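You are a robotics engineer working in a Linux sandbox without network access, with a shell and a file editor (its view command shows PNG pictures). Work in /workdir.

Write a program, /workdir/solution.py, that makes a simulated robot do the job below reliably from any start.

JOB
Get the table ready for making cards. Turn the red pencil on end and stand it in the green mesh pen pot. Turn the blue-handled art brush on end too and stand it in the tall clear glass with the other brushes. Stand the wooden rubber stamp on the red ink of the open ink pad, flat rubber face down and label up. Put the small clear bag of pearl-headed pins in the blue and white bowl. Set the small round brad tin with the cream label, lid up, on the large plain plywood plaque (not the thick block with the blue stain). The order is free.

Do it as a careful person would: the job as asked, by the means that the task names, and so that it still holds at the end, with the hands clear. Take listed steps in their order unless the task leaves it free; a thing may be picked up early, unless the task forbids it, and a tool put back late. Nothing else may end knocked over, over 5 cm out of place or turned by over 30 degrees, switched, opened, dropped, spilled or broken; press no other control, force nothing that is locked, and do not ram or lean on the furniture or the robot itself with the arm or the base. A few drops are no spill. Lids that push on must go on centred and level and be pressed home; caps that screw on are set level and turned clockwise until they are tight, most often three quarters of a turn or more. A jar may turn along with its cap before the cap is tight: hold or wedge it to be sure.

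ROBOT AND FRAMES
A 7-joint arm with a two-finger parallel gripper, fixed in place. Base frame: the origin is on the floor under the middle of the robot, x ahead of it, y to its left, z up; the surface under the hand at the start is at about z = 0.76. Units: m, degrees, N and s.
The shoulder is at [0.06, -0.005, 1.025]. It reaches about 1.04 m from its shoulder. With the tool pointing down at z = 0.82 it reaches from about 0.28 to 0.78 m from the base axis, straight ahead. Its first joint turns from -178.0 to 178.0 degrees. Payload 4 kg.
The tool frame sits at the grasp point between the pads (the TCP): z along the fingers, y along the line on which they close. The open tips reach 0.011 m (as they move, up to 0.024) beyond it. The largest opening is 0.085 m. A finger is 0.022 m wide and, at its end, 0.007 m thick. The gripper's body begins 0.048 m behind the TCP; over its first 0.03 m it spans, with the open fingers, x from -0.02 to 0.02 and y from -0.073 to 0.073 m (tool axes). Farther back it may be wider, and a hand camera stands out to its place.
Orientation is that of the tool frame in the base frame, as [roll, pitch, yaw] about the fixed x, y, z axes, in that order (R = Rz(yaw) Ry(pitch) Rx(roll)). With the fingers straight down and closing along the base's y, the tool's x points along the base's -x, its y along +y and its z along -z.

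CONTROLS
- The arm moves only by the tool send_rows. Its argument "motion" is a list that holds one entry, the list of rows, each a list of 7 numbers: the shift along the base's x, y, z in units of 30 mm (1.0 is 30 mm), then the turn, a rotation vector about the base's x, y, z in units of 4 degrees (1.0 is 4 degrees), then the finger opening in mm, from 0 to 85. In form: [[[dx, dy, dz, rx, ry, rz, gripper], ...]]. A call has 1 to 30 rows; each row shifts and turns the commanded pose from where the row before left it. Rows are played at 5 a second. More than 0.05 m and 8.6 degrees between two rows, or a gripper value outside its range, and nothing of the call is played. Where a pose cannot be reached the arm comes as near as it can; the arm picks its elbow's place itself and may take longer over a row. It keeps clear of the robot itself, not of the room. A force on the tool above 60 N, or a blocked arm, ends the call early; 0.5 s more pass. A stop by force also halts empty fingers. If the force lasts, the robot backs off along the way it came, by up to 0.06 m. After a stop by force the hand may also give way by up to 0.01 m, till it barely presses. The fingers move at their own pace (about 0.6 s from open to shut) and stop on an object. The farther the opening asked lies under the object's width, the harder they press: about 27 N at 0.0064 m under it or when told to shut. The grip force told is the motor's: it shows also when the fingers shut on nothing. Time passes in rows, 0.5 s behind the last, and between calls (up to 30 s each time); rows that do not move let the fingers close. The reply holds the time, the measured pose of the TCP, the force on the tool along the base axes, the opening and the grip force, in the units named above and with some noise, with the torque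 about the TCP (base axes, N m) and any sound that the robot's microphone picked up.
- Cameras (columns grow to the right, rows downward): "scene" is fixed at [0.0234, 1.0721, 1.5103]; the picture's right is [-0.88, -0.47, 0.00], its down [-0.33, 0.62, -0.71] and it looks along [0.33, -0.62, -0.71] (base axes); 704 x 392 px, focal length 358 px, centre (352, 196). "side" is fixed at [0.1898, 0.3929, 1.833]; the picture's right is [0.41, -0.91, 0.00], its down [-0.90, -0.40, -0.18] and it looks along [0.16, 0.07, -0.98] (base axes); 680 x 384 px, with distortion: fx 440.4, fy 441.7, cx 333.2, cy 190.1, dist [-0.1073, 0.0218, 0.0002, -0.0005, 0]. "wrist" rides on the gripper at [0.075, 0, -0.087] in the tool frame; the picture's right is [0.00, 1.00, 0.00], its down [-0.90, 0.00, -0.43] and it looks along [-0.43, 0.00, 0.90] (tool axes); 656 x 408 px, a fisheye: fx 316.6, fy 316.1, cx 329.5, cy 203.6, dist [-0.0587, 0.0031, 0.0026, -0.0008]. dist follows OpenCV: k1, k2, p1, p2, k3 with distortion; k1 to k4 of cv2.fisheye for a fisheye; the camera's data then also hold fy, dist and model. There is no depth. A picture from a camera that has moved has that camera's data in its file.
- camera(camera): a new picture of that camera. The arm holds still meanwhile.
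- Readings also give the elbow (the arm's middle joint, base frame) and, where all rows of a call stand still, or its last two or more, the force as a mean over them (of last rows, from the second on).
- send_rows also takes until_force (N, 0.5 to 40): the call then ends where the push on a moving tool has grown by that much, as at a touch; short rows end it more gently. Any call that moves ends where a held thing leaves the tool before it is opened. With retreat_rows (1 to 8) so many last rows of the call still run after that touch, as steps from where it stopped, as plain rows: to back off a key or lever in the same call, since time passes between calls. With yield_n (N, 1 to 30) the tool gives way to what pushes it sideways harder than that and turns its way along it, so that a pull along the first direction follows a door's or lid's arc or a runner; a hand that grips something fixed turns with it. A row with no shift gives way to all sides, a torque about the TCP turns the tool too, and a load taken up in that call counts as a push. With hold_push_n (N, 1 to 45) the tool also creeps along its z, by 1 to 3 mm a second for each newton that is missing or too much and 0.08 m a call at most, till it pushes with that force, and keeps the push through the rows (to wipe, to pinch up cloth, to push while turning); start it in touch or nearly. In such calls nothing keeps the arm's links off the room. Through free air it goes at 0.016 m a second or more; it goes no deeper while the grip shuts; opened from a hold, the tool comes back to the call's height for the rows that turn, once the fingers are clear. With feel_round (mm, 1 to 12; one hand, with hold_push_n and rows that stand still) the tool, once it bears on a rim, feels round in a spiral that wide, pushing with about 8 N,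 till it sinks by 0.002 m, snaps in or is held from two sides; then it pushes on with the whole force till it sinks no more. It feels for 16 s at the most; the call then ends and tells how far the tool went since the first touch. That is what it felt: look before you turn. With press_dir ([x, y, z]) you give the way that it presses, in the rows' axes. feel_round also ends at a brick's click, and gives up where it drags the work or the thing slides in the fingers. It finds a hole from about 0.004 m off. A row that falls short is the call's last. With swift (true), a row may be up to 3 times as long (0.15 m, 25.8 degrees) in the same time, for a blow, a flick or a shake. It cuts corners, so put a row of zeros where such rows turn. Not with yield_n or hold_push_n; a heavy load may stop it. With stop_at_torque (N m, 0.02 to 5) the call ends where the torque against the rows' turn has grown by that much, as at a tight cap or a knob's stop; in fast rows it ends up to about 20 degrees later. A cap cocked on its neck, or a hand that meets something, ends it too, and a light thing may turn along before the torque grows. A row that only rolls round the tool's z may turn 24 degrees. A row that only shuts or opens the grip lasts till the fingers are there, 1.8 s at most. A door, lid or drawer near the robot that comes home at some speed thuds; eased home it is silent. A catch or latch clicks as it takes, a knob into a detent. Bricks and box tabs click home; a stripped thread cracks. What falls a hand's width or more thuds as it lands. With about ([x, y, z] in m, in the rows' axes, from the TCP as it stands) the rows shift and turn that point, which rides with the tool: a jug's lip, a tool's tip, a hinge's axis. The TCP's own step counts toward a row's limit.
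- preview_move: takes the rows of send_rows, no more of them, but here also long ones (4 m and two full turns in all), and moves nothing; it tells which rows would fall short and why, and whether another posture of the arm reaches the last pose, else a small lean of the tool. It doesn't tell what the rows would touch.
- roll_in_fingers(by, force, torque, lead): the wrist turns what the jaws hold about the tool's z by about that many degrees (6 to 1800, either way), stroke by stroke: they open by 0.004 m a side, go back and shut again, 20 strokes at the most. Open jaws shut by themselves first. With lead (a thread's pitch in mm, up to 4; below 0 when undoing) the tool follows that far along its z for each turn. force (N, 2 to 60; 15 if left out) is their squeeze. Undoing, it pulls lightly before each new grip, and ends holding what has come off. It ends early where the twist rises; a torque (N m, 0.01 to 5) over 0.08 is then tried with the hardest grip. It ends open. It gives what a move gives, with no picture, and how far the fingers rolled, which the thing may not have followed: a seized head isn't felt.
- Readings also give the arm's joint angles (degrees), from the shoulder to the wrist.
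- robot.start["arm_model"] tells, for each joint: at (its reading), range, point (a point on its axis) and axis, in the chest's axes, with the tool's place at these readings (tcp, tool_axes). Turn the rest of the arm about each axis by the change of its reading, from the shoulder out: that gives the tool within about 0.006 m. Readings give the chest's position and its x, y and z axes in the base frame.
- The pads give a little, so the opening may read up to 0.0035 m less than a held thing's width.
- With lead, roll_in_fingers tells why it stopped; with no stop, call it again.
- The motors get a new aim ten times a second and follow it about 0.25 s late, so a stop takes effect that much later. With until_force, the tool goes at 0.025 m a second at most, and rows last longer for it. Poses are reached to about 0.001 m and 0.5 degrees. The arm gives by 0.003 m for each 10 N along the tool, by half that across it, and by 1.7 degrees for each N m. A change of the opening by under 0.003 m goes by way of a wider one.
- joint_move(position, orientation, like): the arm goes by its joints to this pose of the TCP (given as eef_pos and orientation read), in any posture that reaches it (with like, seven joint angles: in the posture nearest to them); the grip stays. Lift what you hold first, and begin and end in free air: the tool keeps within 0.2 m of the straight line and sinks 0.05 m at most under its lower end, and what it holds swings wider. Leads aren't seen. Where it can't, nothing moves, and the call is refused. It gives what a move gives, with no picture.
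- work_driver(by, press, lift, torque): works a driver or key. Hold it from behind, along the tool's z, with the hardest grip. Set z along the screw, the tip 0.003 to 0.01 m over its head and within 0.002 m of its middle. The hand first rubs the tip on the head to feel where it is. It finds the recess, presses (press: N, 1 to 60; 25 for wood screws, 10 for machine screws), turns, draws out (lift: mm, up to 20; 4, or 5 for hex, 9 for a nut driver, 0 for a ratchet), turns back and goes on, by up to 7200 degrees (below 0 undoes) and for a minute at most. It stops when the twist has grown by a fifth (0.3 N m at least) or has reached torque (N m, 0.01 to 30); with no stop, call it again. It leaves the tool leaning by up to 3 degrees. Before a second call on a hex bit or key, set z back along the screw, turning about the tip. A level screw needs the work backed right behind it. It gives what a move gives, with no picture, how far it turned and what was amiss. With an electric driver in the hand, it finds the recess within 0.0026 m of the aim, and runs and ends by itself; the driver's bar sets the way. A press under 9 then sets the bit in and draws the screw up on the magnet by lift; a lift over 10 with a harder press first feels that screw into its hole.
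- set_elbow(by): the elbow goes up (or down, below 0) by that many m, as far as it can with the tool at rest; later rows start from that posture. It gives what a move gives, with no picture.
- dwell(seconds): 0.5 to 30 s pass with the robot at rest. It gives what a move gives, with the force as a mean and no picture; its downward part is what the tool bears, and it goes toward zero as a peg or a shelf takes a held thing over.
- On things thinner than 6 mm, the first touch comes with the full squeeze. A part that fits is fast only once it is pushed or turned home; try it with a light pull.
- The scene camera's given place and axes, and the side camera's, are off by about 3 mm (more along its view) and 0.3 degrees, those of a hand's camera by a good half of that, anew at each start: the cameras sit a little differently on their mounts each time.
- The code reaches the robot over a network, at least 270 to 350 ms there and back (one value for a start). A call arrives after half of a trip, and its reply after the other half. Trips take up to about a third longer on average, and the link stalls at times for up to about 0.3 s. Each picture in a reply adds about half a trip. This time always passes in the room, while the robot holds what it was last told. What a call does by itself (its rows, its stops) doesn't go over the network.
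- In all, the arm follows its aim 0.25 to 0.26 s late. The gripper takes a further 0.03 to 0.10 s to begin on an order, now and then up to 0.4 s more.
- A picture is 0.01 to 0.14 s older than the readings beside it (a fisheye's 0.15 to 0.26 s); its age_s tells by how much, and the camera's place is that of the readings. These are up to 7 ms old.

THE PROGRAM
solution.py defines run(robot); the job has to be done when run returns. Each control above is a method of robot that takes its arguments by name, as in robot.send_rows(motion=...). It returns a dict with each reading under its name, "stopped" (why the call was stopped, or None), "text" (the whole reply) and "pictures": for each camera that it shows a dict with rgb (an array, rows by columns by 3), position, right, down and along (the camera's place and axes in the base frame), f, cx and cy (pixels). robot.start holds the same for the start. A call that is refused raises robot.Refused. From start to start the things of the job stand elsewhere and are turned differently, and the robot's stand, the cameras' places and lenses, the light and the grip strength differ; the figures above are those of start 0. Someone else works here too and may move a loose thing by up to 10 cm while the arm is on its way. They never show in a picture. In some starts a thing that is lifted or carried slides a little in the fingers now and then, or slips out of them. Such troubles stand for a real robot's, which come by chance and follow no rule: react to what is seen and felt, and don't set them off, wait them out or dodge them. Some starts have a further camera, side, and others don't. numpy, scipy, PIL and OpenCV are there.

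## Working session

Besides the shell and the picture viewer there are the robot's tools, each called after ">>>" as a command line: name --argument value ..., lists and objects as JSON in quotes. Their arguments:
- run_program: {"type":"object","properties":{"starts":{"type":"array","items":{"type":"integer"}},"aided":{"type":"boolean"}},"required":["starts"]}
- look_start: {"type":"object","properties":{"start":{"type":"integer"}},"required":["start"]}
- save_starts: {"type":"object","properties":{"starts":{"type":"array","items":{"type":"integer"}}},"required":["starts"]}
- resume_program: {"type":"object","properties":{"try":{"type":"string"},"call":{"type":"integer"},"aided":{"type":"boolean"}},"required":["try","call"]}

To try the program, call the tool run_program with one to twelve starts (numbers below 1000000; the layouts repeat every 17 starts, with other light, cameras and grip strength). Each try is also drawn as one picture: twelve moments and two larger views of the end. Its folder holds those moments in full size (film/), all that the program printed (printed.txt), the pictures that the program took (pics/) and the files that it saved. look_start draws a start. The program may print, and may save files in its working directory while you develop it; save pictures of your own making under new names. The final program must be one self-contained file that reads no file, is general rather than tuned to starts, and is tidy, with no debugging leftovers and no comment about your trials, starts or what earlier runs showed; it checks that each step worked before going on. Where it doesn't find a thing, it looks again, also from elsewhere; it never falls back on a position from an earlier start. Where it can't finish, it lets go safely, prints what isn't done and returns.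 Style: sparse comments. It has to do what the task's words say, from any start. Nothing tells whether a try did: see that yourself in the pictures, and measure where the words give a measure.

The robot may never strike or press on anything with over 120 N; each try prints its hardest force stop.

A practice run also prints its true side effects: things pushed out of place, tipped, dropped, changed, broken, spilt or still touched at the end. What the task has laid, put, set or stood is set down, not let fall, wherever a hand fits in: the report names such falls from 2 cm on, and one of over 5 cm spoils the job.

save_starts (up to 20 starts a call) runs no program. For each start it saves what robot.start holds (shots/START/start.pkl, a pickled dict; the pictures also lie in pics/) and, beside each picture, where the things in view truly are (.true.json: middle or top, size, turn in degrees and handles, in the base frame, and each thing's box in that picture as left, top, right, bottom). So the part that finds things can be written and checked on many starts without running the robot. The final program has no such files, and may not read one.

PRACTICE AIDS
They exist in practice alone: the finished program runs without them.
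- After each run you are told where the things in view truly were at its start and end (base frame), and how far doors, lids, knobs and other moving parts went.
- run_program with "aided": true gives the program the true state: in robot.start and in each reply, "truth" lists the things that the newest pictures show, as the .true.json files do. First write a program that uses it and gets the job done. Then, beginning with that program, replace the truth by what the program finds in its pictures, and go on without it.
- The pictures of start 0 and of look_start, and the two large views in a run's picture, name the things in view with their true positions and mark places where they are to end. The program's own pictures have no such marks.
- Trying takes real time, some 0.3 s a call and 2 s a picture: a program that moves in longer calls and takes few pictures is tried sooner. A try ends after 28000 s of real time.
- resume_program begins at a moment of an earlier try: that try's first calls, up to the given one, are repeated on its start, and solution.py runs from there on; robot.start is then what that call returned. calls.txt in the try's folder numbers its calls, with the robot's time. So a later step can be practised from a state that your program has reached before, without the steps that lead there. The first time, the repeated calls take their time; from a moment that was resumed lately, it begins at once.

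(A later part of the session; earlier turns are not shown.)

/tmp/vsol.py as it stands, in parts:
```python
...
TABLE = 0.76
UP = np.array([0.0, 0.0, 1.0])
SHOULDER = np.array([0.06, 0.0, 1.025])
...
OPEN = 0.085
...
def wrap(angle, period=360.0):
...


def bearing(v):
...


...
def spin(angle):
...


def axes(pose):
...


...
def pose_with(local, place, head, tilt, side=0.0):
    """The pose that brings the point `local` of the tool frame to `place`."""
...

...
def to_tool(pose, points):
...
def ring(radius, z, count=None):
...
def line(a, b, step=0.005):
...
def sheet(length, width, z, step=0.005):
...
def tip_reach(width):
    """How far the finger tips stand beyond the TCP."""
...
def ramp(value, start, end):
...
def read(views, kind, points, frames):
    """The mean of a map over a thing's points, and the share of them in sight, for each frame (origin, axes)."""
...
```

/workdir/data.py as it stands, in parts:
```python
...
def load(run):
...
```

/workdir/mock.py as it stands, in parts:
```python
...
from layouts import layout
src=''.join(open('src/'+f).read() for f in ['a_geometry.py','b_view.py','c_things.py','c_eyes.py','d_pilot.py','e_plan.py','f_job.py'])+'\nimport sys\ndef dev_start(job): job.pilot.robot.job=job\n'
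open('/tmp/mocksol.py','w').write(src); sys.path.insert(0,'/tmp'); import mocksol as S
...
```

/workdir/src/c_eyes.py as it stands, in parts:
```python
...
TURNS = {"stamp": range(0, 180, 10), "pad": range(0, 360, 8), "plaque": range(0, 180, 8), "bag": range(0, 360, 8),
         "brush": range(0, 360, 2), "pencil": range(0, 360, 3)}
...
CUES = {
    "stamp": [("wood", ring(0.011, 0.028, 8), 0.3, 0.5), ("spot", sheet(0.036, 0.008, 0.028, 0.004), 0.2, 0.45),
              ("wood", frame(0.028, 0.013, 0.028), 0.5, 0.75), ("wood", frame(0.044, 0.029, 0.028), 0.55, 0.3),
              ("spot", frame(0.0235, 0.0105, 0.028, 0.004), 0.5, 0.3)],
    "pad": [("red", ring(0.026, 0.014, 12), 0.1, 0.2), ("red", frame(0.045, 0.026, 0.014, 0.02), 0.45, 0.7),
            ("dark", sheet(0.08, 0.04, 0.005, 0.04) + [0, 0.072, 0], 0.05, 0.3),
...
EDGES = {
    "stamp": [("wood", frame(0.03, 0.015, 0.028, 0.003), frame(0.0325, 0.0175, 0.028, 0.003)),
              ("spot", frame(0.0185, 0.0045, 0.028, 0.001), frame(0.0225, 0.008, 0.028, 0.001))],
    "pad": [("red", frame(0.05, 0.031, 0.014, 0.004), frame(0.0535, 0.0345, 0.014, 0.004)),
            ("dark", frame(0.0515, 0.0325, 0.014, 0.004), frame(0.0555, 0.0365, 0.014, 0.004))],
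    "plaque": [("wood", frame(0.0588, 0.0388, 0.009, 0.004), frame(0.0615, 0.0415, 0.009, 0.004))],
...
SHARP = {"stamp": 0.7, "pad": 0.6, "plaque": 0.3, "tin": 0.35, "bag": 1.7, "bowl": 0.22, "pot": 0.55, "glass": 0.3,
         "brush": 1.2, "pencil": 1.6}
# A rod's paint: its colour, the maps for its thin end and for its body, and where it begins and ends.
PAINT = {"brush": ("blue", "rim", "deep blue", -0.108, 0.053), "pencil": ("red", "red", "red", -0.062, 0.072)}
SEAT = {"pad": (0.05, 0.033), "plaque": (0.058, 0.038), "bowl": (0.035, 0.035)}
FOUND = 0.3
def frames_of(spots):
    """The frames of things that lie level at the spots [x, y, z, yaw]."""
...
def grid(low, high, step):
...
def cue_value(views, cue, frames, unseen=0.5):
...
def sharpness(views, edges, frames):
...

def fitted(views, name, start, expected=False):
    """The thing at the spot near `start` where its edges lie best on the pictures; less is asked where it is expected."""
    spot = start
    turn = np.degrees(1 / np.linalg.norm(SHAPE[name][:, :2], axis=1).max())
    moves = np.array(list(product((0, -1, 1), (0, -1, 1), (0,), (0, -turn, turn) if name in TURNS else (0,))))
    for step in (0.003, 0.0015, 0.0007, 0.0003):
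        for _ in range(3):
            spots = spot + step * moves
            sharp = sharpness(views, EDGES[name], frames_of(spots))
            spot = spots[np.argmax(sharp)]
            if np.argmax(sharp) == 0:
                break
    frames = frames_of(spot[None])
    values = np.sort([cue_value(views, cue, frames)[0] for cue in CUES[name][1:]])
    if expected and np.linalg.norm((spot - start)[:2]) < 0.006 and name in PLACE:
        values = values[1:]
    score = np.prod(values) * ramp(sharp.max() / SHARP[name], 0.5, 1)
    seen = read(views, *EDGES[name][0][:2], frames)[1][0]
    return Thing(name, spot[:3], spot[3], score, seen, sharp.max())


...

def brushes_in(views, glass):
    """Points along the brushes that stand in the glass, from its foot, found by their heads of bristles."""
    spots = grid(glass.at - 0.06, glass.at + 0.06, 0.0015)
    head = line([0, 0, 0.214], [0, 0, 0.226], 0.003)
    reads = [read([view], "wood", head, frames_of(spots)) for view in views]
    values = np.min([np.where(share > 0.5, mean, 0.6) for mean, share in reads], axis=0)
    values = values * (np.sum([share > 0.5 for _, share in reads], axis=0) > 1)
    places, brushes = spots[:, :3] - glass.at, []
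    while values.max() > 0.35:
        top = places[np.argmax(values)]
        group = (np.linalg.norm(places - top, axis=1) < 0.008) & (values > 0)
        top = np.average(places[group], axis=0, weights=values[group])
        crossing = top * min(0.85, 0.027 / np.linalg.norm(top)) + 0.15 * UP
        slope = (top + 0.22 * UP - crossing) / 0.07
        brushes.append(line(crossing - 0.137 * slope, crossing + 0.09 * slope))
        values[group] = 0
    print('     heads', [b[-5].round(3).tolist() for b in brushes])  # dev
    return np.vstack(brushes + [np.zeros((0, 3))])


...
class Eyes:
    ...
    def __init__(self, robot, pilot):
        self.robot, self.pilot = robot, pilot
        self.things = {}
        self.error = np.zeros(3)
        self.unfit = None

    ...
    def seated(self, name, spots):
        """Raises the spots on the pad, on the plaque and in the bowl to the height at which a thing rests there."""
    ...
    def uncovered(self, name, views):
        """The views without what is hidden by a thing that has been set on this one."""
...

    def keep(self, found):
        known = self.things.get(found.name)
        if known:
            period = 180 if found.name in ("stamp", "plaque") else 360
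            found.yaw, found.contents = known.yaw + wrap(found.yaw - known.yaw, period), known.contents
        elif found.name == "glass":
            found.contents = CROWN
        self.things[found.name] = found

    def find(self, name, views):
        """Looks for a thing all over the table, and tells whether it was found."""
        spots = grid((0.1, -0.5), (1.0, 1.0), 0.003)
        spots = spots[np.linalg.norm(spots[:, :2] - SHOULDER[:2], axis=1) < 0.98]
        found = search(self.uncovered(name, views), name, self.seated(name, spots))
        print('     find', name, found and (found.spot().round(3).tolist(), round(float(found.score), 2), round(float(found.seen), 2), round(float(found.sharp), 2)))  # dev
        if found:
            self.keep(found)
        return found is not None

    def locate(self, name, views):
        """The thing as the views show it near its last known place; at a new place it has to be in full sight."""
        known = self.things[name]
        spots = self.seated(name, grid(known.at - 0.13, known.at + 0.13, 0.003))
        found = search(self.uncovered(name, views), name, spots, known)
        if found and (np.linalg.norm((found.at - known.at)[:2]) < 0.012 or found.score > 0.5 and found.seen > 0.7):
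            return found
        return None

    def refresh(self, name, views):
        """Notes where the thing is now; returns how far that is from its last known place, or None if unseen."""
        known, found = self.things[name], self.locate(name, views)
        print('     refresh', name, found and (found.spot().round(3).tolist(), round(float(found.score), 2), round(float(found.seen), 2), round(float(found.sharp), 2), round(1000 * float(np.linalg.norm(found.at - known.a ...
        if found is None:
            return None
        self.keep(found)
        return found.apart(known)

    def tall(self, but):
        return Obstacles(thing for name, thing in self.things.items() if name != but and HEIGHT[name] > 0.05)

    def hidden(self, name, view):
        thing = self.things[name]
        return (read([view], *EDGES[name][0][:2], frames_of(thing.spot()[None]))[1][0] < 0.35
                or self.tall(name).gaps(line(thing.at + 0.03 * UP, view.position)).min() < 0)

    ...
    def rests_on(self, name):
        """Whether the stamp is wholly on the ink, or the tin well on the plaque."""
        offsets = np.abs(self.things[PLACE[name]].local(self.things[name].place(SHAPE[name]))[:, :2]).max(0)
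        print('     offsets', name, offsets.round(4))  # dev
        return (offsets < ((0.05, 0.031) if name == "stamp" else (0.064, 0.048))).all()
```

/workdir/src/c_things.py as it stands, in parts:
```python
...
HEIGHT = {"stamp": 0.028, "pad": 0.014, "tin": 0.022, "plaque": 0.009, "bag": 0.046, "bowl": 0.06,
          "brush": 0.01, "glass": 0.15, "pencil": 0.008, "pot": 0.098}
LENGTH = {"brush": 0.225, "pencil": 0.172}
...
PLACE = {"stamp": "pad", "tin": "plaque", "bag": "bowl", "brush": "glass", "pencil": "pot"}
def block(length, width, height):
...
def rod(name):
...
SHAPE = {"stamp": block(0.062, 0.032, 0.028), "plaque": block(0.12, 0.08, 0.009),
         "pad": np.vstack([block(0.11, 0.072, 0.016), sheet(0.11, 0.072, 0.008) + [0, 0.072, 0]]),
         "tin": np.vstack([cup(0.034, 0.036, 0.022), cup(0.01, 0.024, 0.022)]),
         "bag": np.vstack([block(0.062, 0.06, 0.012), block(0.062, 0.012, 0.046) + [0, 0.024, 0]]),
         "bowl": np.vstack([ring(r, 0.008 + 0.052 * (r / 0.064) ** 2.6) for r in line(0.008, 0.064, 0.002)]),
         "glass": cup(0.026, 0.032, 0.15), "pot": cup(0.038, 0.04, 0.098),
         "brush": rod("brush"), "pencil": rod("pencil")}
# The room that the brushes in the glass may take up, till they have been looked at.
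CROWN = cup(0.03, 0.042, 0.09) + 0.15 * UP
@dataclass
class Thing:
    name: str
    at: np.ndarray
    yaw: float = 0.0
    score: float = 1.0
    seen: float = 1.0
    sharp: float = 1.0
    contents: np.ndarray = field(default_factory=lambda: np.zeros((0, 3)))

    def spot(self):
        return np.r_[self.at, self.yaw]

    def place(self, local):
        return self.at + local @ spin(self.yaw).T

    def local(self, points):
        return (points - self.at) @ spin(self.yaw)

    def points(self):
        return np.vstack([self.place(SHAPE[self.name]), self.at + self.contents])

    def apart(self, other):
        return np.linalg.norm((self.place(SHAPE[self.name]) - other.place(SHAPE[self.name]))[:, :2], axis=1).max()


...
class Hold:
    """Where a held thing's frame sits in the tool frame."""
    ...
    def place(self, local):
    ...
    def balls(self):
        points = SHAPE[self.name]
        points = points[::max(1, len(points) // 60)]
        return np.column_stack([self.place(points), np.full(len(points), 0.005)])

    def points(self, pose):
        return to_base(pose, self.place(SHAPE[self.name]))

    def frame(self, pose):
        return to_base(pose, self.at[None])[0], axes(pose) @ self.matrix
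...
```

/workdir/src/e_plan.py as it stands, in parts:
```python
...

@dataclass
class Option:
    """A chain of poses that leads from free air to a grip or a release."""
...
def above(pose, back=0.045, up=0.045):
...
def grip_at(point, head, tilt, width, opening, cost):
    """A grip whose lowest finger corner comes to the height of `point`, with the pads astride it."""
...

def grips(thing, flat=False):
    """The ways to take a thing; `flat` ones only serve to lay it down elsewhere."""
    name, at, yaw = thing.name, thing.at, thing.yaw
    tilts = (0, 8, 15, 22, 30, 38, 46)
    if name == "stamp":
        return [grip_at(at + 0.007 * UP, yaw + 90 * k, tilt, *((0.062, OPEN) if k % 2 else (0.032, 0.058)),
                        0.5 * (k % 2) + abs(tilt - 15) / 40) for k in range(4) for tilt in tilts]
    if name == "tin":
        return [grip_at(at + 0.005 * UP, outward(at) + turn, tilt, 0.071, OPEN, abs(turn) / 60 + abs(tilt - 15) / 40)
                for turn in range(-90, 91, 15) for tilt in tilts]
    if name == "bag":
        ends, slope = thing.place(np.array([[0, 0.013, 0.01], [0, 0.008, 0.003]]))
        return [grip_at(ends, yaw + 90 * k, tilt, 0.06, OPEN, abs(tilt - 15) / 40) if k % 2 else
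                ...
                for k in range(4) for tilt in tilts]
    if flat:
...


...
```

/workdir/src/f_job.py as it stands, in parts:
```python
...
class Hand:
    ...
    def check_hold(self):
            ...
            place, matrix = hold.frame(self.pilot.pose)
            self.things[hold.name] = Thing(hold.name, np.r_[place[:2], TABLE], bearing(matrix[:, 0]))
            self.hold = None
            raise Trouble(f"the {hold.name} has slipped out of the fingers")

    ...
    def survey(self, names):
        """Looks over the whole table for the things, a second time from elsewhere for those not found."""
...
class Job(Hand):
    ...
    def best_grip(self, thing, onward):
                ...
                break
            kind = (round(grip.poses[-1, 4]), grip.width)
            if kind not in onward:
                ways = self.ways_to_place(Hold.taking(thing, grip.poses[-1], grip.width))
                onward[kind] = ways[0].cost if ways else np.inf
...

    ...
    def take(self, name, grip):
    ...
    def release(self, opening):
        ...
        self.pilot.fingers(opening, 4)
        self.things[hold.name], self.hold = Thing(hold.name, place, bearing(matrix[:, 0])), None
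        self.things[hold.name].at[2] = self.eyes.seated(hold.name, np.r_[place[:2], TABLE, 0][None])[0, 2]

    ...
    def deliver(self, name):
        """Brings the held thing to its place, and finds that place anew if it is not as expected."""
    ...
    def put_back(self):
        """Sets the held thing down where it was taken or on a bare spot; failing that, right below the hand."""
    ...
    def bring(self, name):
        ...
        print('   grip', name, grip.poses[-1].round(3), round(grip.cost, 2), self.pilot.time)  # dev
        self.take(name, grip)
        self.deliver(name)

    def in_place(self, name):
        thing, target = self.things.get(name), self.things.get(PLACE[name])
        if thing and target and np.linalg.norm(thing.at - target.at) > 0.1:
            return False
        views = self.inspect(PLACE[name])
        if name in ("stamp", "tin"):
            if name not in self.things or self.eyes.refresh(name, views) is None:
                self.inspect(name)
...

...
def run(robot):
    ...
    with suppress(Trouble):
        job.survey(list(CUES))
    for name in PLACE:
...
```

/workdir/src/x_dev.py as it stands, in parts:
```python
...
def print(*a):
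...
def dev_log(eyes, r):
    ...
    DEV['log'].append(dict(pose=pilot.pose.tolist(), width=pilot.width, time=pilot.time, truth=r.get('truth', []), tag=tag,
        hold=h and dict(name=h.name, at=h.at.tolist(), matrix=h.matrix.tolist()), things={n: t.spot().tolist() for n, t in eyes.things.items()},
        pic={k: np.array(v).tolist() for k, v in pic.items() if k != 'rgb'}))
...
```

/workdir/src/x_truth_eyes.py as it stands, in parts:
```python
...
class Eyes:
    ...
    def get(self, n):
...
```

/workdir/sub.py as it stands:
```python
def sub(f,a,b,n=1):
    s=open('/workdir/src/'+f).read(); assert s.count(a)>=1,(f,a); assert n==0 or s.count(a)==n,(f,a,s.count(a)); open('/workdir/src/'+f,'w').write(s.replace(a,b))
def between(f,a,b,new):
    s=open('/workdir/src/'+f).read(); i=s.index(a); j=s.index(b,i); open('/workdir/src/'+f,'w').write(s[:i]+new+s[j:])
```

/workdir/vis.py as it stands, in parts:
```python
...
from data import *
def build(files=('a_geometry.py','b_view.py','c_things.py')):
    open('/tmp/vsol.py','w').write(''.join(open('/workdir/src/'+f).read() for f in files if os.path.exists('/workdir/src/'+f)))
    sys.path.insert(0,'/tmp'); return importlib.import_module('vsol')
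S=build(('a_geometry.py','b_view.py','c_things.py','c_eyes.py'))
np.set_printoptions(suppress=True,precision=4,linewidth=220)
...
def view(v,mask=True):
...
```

View /workdir/v/a.png

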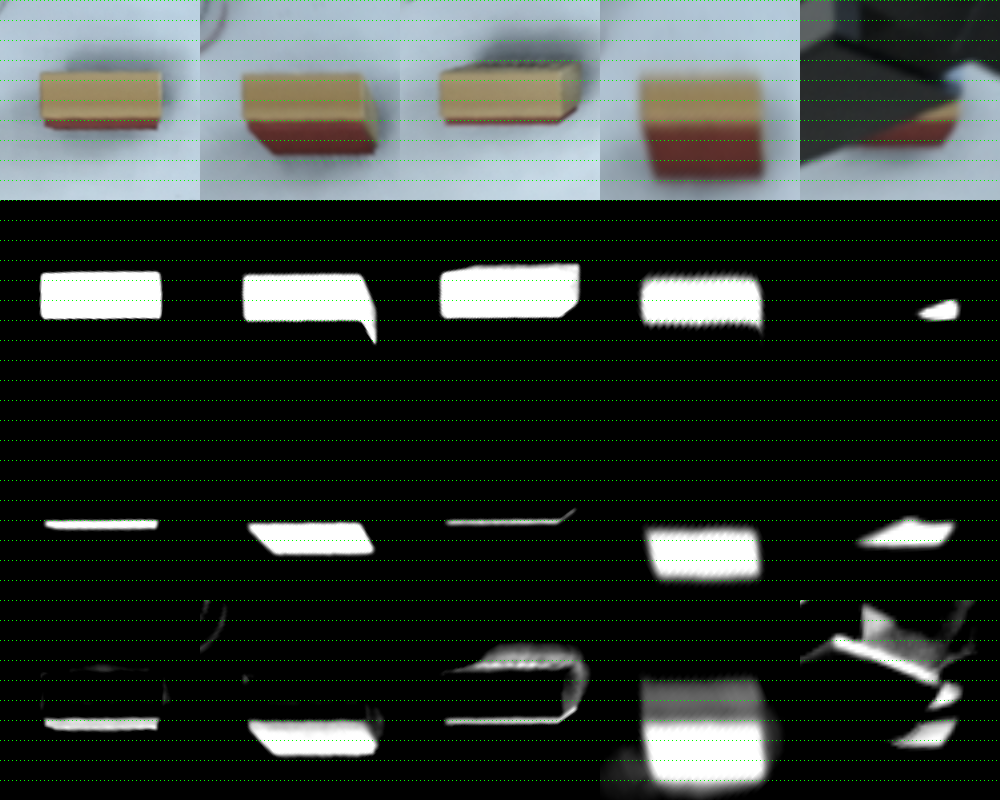

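```bash
cd /workdir && export OMP_NUM_THREADS=1 OPENBLAS_NUM_THREADS=1 && python3 - <<'E'
from sub import *
# things
sub('c_things.py','''         "brush": rod("brush"), "pencil": rod("pencil")}
''','''         "brush": rod("brush"), "pencil": rod("pencil"),
         "stamp on its side": block(0.062, 0.028, 0.032), "stamp on its end": block(0.032, 0.028, 0.062),
         "stamp on its back": block(0.062, 0.032, 0.028)}
# A fallen stamp has its rubber up or toward y. What it becomes when it is rolled a quarter turn
# toward y, and by how much its own x then differs.
ROLLED = {"stamp on its side": ("stamp", 0), "stamp on its end": ("stamp", 90),
          "stamp on its back": ("stamp on its side", 0)}
FALLEN = {"stamp": list(ROLLED)}
''')
sub('c_things.py','''    contents: np.ndarray = field(default_factory=lambda: np.zeros((0, 3)))

    def spot(self):''','''    contents: np.ndarray = field(default_factory=lambda: np.zeros((0, 3)))

    @property
    def name(self):
        return self.form.split()[0]

    def spot(self):''')
sub('c_things.py','''class Thing:
    name: str
''','''class Thing:
    """A thing on the table; its form is its name, with how it lies if it has fallen over."""
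    form: str
''')
sub('c_things.py','''        return np.vstack([self.place(SHAPE[self.name]), self.at + self.contents])''','''        return np.vstack([self.place(SHAPE[self.form]), self.at + self.contents])''')
sub('c_things.py','''        return np.linalg.norm((self.place(SHAPE[self.name]) - other.place(SHAPE[self.name]))[:, :2], axis=1).max()''',
'''        return np.linalg.norm((self.place(SHAPE[self.form]) - other.place(SHAPE[self.form]))[:, :2], axis=1).max()''')
sub('c_things.py','''    name: str
    at: np.ndarray
    matrix: np.ndarray
    width: float

    @classmethod
    def taking(cls, thing, pose, width):
        return cls(thing.name, to_tool(pose, thing.at), axes(pose).T @ spin(thing.yaw), width)
''','''    form: str
    at: np.ndarray
    matrix: np.ndarray
    width: float

    @property
    def name(self):
        return self.form.split()[0]

    @classmethod
    def taking(cls, thing, pose, width):
        return cls(thing.form, to_tool(pose, thing.at), axes(pose).T @ spin(thing.yaw), width)

    def rolled(self):
        """The same hold, in the frame that the thing has after a quarter turn toward standing."""
        form, turn = ROLLED[self.form]
        matrix = self.matrix @ Rotation.from_euler("XZ", (90, turn), degrees=True).as_matrix()
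        return Hold(form, self.place(middle_of(self.form)) - matrix @ middle_of(form), matrix, self.width)
''')
sub('c_things.py','''        points = SHAPE[self.name]
''','''        points = SHAPE[self.form]
''')
sub('c_things.py','''self.place(SHAPE[self.name]))

    def frame''','''self.place(SHAPE[self.form]))

    def frame''')
sub('c_things.py','''@dataclass
class Thing:''','''def middle_of(form):
    return SHAPE[form][:, 2].max() / 2 * UP


@dataclass
class Thing:''')
# eyes
sub('c_eyes.py','''PAINT = {''','''PAINT = {''')
sub('c_eyes.py','''# A rod's paint:''','''
for form, half, top in (("stamp on its side", 0.031, 0.032), ("stamp on its end", 0.016, 0.062)):
    face = sheet(2 * half - 0.006, 0.016, top) - [0, 0.002, 0]
    rubber = line([0.004 - half, 0.012, top - 0.002], [half - 0.004, 0.012, top - 0.002], 0.003)
    TURNS[form], SHARP[form] = range(0, 360, 10), 1.1
    CUES[form] = [("wood", ring(0.007, top, 8), 0.3, 0.5), ("wood", face, 0.6, 0.85), ("red", rubber, 0.15, 0.45),
                  ("wood", frame(half + 0.013, 0.027, top), 0.55, 0.3), ("line", face, 0.15, 0.06)]
    EDGES[form] = [("wood", frame(half - 0.001, 0.0108, top, 0.003) - [0, 0.0022, 0],
                    frame(half + 0.0015, 0.0133, top, 0.003) - [0, 0.0022, 0]), ("red", rubber, rubber - [0, 0.005, 0])]
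form = "stamp on its back"
TURNS[form], SHARP[form] = range(0, 180, 10), 1.0
CUES[form] = [("red", ring(0.01, 0.028, 8), 0.3, 0.5), ("red", sheet(0.05, 0.02, 0.028, 0.01), 0.5, 0.8),
              ("red", frame(0.036, 0.021, 0.028), 0.3, 0.1), ("wood", frame(0.0305, 0.0155, 0.0235, 0.003), 0.15, 0.4)]
EDGES[form] = [("red", frame(0.0278, 0.0128, 0.028, 0.003), frame(0.0305, 0.0155, 0.028, 0.003)),
               ("wood", frame(0.0305, 0.0155, 0.0235, 0.003), frame(0.034, 0.019, 0.0235, 0.003))]

# A rod's paint:''')
between('c_eyes.py','def fitted(','def brushes_in','''def fitted(views, form, start, expected=False):
    """The thing at the spot near `start` where its edges lie best on the pictures; less is asked where it is expected."""
    spot, turn = start, np.degrees(1 / np.linalg.norm(SHAPE[form][:, :2], axis=1).max())
    moves = np.array(list(product((0, -1, 1), (0, -1, 1), (0,), (0, -turn, turn) if form in TURNS else (0,))))
    for step in (0.003, 0.0015, 0.0007, 0.0003):
        for _ in range(3):
            spots = spot + step * moves
            sharp = sharpness(views, EDGES[form], frames_of(spots))
            spot = spots[np.argmax(sharp)]
            if np.argmax(sharp) == 0:
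                break
    frames = frames_of(spot[None])
    values = np.sort([cue_value(views, cue, frames)[0] for cue in CUES[form][1:]])
    if expected and np.linalg.norm((spot - start)[:2]) < 0.006 and form.split()[0] in PLACE:
        values = values[1:]
    score = np.prod(values) * ramp(sharp.max() / SHARP[form], 0.5, 1)
    seen = read(views, *EDGES[form][0][:2], frames)[1][0]
    return Thing(form, spot[:3], spot[3], score, seen, sharp.max())


def search(views, form, spots, hint=None):
    """The best match for a thing that lies about one of the spots, or None; less is asked of it at the hint."""
    first, *others = CUES[form]
    turns = np.array(TURNS.get(form, [0]))
    spots = np.repeat(spots[cue_value(views, first, frames_of(spots), unseen=0.0) > 0.1], len(turns), axis=0)
    spots[:, 3], values = np.resize(turns, len(spots)), np.ones(len(spots))
    for cue in others:
        if len(spots):
            values = values * cue_value(views, cue, frames_of(spots))
            spots, values = spots[values > 0.025], values[values > 0.025]
    matches = []
    if hint is not None:
        match = fitted(views, form, hint.spot(), expected=True)
        matches.append(replace(match, score=min(1, (3 if match.apart(hint) < 0.01 else 1) * match.score)))
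    if len(spots):
        values = np.sqrt(values) * sharpness(views, EDGES[form], frames_of(spots))
    while len(spots) and len(matches) < 5:
        start = spots[np.argmax(values)]
        matches.append(fitted(views, form, start))
        apart = (np.linalg.norm(spots[:, :2] - start[:2], axis=1) > 0.012) | (np.abs(wrap(spots[:, 3] - start[3])) > 30)
        spots, values = spots[apart], values[apart]
    matches = [match for match in matches if match.score > FOUND]
    return max(matches, key=lambda match: np.sqrt(match.score * match.seen) * match.sharp, default=None)


''')
between('c_eyes.py','    def keep(self','    def tall(','''    def keep(self, found):
        known = self.things.get(found.name)
        if known:
            period = 180 if found.form in ("stamp", "stamp on its back", "plaque") else 360
            found.yaw, found.contents = known.yaw + wrap(found.yaw - known.yaw, period), known.contents
        elif found.name == "glass":
            found.contents = CROWN
        self.things[found.name] = found

    def best_form(self, name, views, spots, known=None):
        """The best match for a thing that stands; for one that has had a fall, also for the ways that it may lie."""
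        views, spots = self.uncovered(name, views), self.seated(name, spots)
        forms = [name, *FALLEN.get(name, [])] if name in self.dropped else [known.form if known else name]
        matches = [search(views, form, spots, known if known and known.form == form else None) for form in forms]
        return max(filter(None, matches), key=lambda match: match.score * match.seen, default=None)

    def find(self, name, views):
        """Looks for a thing all over the table, and tells whether it was found."""
        spots = grid((0.1, -0.5), (1.0, 1.0), 0.003)
        found = self.best_form(name, views, spots[np.linalg.norm(spots[:, :2] - SHOULDER[:2], axis=1) < 0.98])
        print('     find', name, found and (found.form, found.spot().round(3).tolist(), round(float(found.score), 2), round(float(found.seen), 2), round(float(found.sharp), 2)))  # dev
        if found:
            self.keep(found)
        return found is not None

    def locate(self, name, views):
        """The thing as the views show it near its last known place; at a new place it has to be in full sight."""
        known = self.things[name]
        found = self.best_form(name, views, grid(known.at - 0.13, known.at + 0.13, 0.003), known)
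        if found and (np.linalg.norm((found.at - known.at)[:2]) < 0.012 or found.score > 0.5 and found.seen > 0.7):
            return found
        return None

    def refresh(self, name, views):
        """Notes where the thing is now; returns how far that is from its last known place, or None if unseen."""
        known, found = self.things[name], self.locate(name, views)
        print('     refresh', found.form if found else name, found and (found.spot().round(3).tolist(), round(float(found.score), 2), round(float(found.seen), 2), round(float(found.sharp), 2), round(1000 * float(np.linalg.norm(found.at - known.at)), 1)))  # dev
        if found is None:
            return None
        self.keep(found)
        return found.apart(known) if found.form == known.form else np.inf

''')
sub('c_eyes.py','''*EDGES[name][0][:2], frames_of(thing.spot()[None]))[1][0] < 0.35''','''*EDGES[thing.form][0][:2], frames_of(thing.spot()[None]))[1][0] < 0.35''')
sub('c_eyes.py','''        self.error = np.zeros(3)
''','''        self.dropped = set()
        self.error = np.zeros(3)
''')
sub('c_eyes.py','''        return (offsets < ((0.05, 0.031) if name == "stamp" else (0.064, 0.048))).all()''','''        return self.things[name].form == name and (offsets < ((0.05, 0.031) if name == "stamp" else (0.064, 0.048))).all()''')
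# plan
sub('e_plan.py','''def grips(thing, flat=False):
    """The ways to take a thing; `flat` ones only serve to lay it down elsewhere."""
    name, at, yaw = thing.name, thing.at, thing.yaw
    tilts = (0, 8, 15, 22, 30, 38, 46)
    if name == "stamp":
        return [grip_at(at + 0.007 * UP, yaw + 90 * k, tilt, *((0.062, OPEN) if k % 2 else (0.032, 0.058)),
                        0.5 * (k % 2) + abs(tilt - 15) / 40) for k in range(4) for tilt in tilts]
''','''def rolling_grips(thing):
    """Grips at a steep slant, with which the hand can roll a fallen stamp toward its y."""
    width, options = np.ptp(SHAPE[thing.form][:, 0]), []
    for turn, tilt in ((90, 52), (90, 58), (-90, -32), (-90, -38)):
        pose = pose_with((tip_reach(width) - 0.002) * UP, thing.at + middle_of(thing.form), thing.yaw + turn, tilt)
        options.append(Option(np.array([above(pose), above(pose, 0.015, 0.015), pose]), min(OPEN, width + 0.026), 0, width))
    return options


def grips(thing, flat=False):
    """The ways to take a thing; `flat` ones only serve to lay it down elsewhere."""
    name, at, yaw = thing.name, thing.at, thing.yaw
    tilts = (0, 8, 15, 22, 30, 38, 46)
    if thing.form in ROLLED and not flat:
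        return rolling_grips(thing)
    if name == "stamp":
        widths, low = np.ptp(SHAPE[thing.form], axis=0)[1::-1], 2 * middle_of(thing.form) - 0.021 * UP
        return [grip_at(at + low, yaw + 90 * k, tilt, widths[k % 2], min(OPEN, widths[k % 2] + 0.026),
                        (widths[k % 2] > 0.05) + abs(tilt - 15) / 40) for k in range(4) for tilt in tilts]
''')
# job
sub('f_job.py','''            self.things[hold.name] = Thing(hold.name, np.r_[place[:2], TABLE], bearing(matrix[:, 0]))
''','''            self.things[hold.name] = Thing(hold.form, np.r_[place[:2], TABLE], bearing(matrix[:, 0]))
            self.eyes.dropped.add(hold.name)
''')
sub('f_job.py','''Thing(hold.name, place, bearing(matrix[:, 0])), None''','''Thing(hold.form, place, bearing(matrix[:, 0])), None''')
sub('f_job.py','''            kind = (round(grip.poses[-1, 4]), grip.width)
            if kind not in onward:
''','''            kind = (thing.form, round(grip.poses[-1, 4]), grip.width)
            if thing.form in ROLLED:
                onward[kind] = 0.0
            if kind not in onward:
''')
sub('f_job.py','''        self.take(name, grip)
        self.deliver(name)
''','''        self.take(name, grip)
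        if self.hold.form in ROLLED:
            self.hold = self.hold.rolled()
            self.things[name].form = self.hold.form
            self.put_back()
        else:
            self.deliver(name)
            self.eyes.dropped.discard(name)
''')
sub('f_job.py','''        if thing and target and np.linalg.norm(thing.at - target.at) > 0.1:
            return False
''','''        if thing and target and np.linalg.norm(thing.at - target.at) > 0.1:
            return False
        if name in self.eyes.dropped and name not in LENGTH and not self.trusting:
            return False
''')
sub('f_job.py','job.survey(list(CUES))','job.survey(list(HEIGHT))')
E
grep -n "SHAPE\[" src/*.py | grep -v "form" | cut -c1-170; sed -i 's/S.Hold(h\[.name.\]/S.Hold(h.get("form",h["name"])/' vis.py; sed -i "s/dict(name=h.name,/dict(name=h.name, form=h.form,/" src/x_dev.py
cat > t35.py <<'E'
from vis import *
def cues(w,name,spot):
    fr=S.frames_of(spot[None]); return [(c[0],round(float(S.read(w,c[0],c[1],fr)[0][0]),2)) for c in S.CUES[name][1:]]
V=load('runs/014_start265')
for idx in ([14],[15],[16],[29],[17,18,19,20,21,22],[23,24,25,26,27,28]):
    W=[view(V[i]) for i in idx]; sp=S.grid((.4,.1),(.7,.4),.003) if len(idx)==1 else S.grid((.1,-.5),(1,1),.003)
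    for form in ('stamp',*S.ROLLED):
        f=S.search(W,form,sp.copy())
        if f: print(idx,form,f.spot(),round(float(f.score),2),round(float(f.seen),2),round(float(f.sharp),2),cues(W,form,f.spot()))
E
python3 t35.py
```

```text
src/c_eyes.py:226:    body, along = hold.place(SHAPE[hold.name]), hold.matrix[:, 0]
src/c_eyes.py:384:        offsets = np.abs(self.things[PLACE[name]].local(self.things[name].place(SHAPE[name]))[:, :2]).max(0)
[14] stamp on its side [ 0.5446  0.2607  0.76   39.4947] 1.0 1.0 1.9 [('wood', 1.0), ('red', 1.0), ('wood', 0.0), ('line', 0.0)]
[14] stamp on its end [ 0.5324  0.2542  0.76   39.7305] 1.0 1.0 1.51 [('wood', 1.0), ('red', 1.0), ('wood', 0.07), ('line', 0.0)]
[15] stamp on its side [ 0.5422  0.2602  0.76   39.3262] 1.0 1.0 1.83 [('wood', 1.0), ('red', 1.0), ('wood', 0.0), ('line', 0.0)]
[15] stamp on its end [ 0.5305  0.2722  0.76   39.1915] 1.0 1.0 1.5 [('wood', 0.98), ('red', 1.0), ('wood', 0.07), ('line', 0.01)]
[16] stamp on its side [ 0.5443  0.2597  0.76   39.4947] 1.0 1.0 1.37 [('wood', 1.0), ('red', 0.74), ('wood', 0.0), ('line', 0.0)]
[16] stamp on its end [ 0.5458  0.2503  0.76   38.922 ] 1.0 1.0 1.32 [('wood', 1.0), ('red', 0.74), ('wood', 0.1), ('line', 0.02)]
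[29] stamp on its side [ 0.5446  0.2607  0.76   39.3262] 1.0 1.0 1.9 [('wood', 1.0), ('red', 1.0), ('wood', 0.0), ('line', 0.0)]
[29] stamp on its end [ 0.5324  0.2545  0.76   38.922 ] 1.0 1.0 1.51 [('wood', 1.0), ('red', 1.0), ('wood', 0.07), ('line', 0.0)]
[17, 18, 19, 20, 21, 22] stamp on its side [ 0.5433  0.2602  0.76   39.3262] 0.46 1.0 0.85 [('wood', 0.98), ('red', 0.4), ('wood', 0.01), ('line', 0.01)]
[23, 24, 25, 26, 27, 28] stamp on its side [ 0.5458  0.2623  0.76   40.    ] 0.89 1.0 1.04 [('wood', 0.98), ('red', 0.48), ('wood', 0.03), ('line', 0.02)]
```

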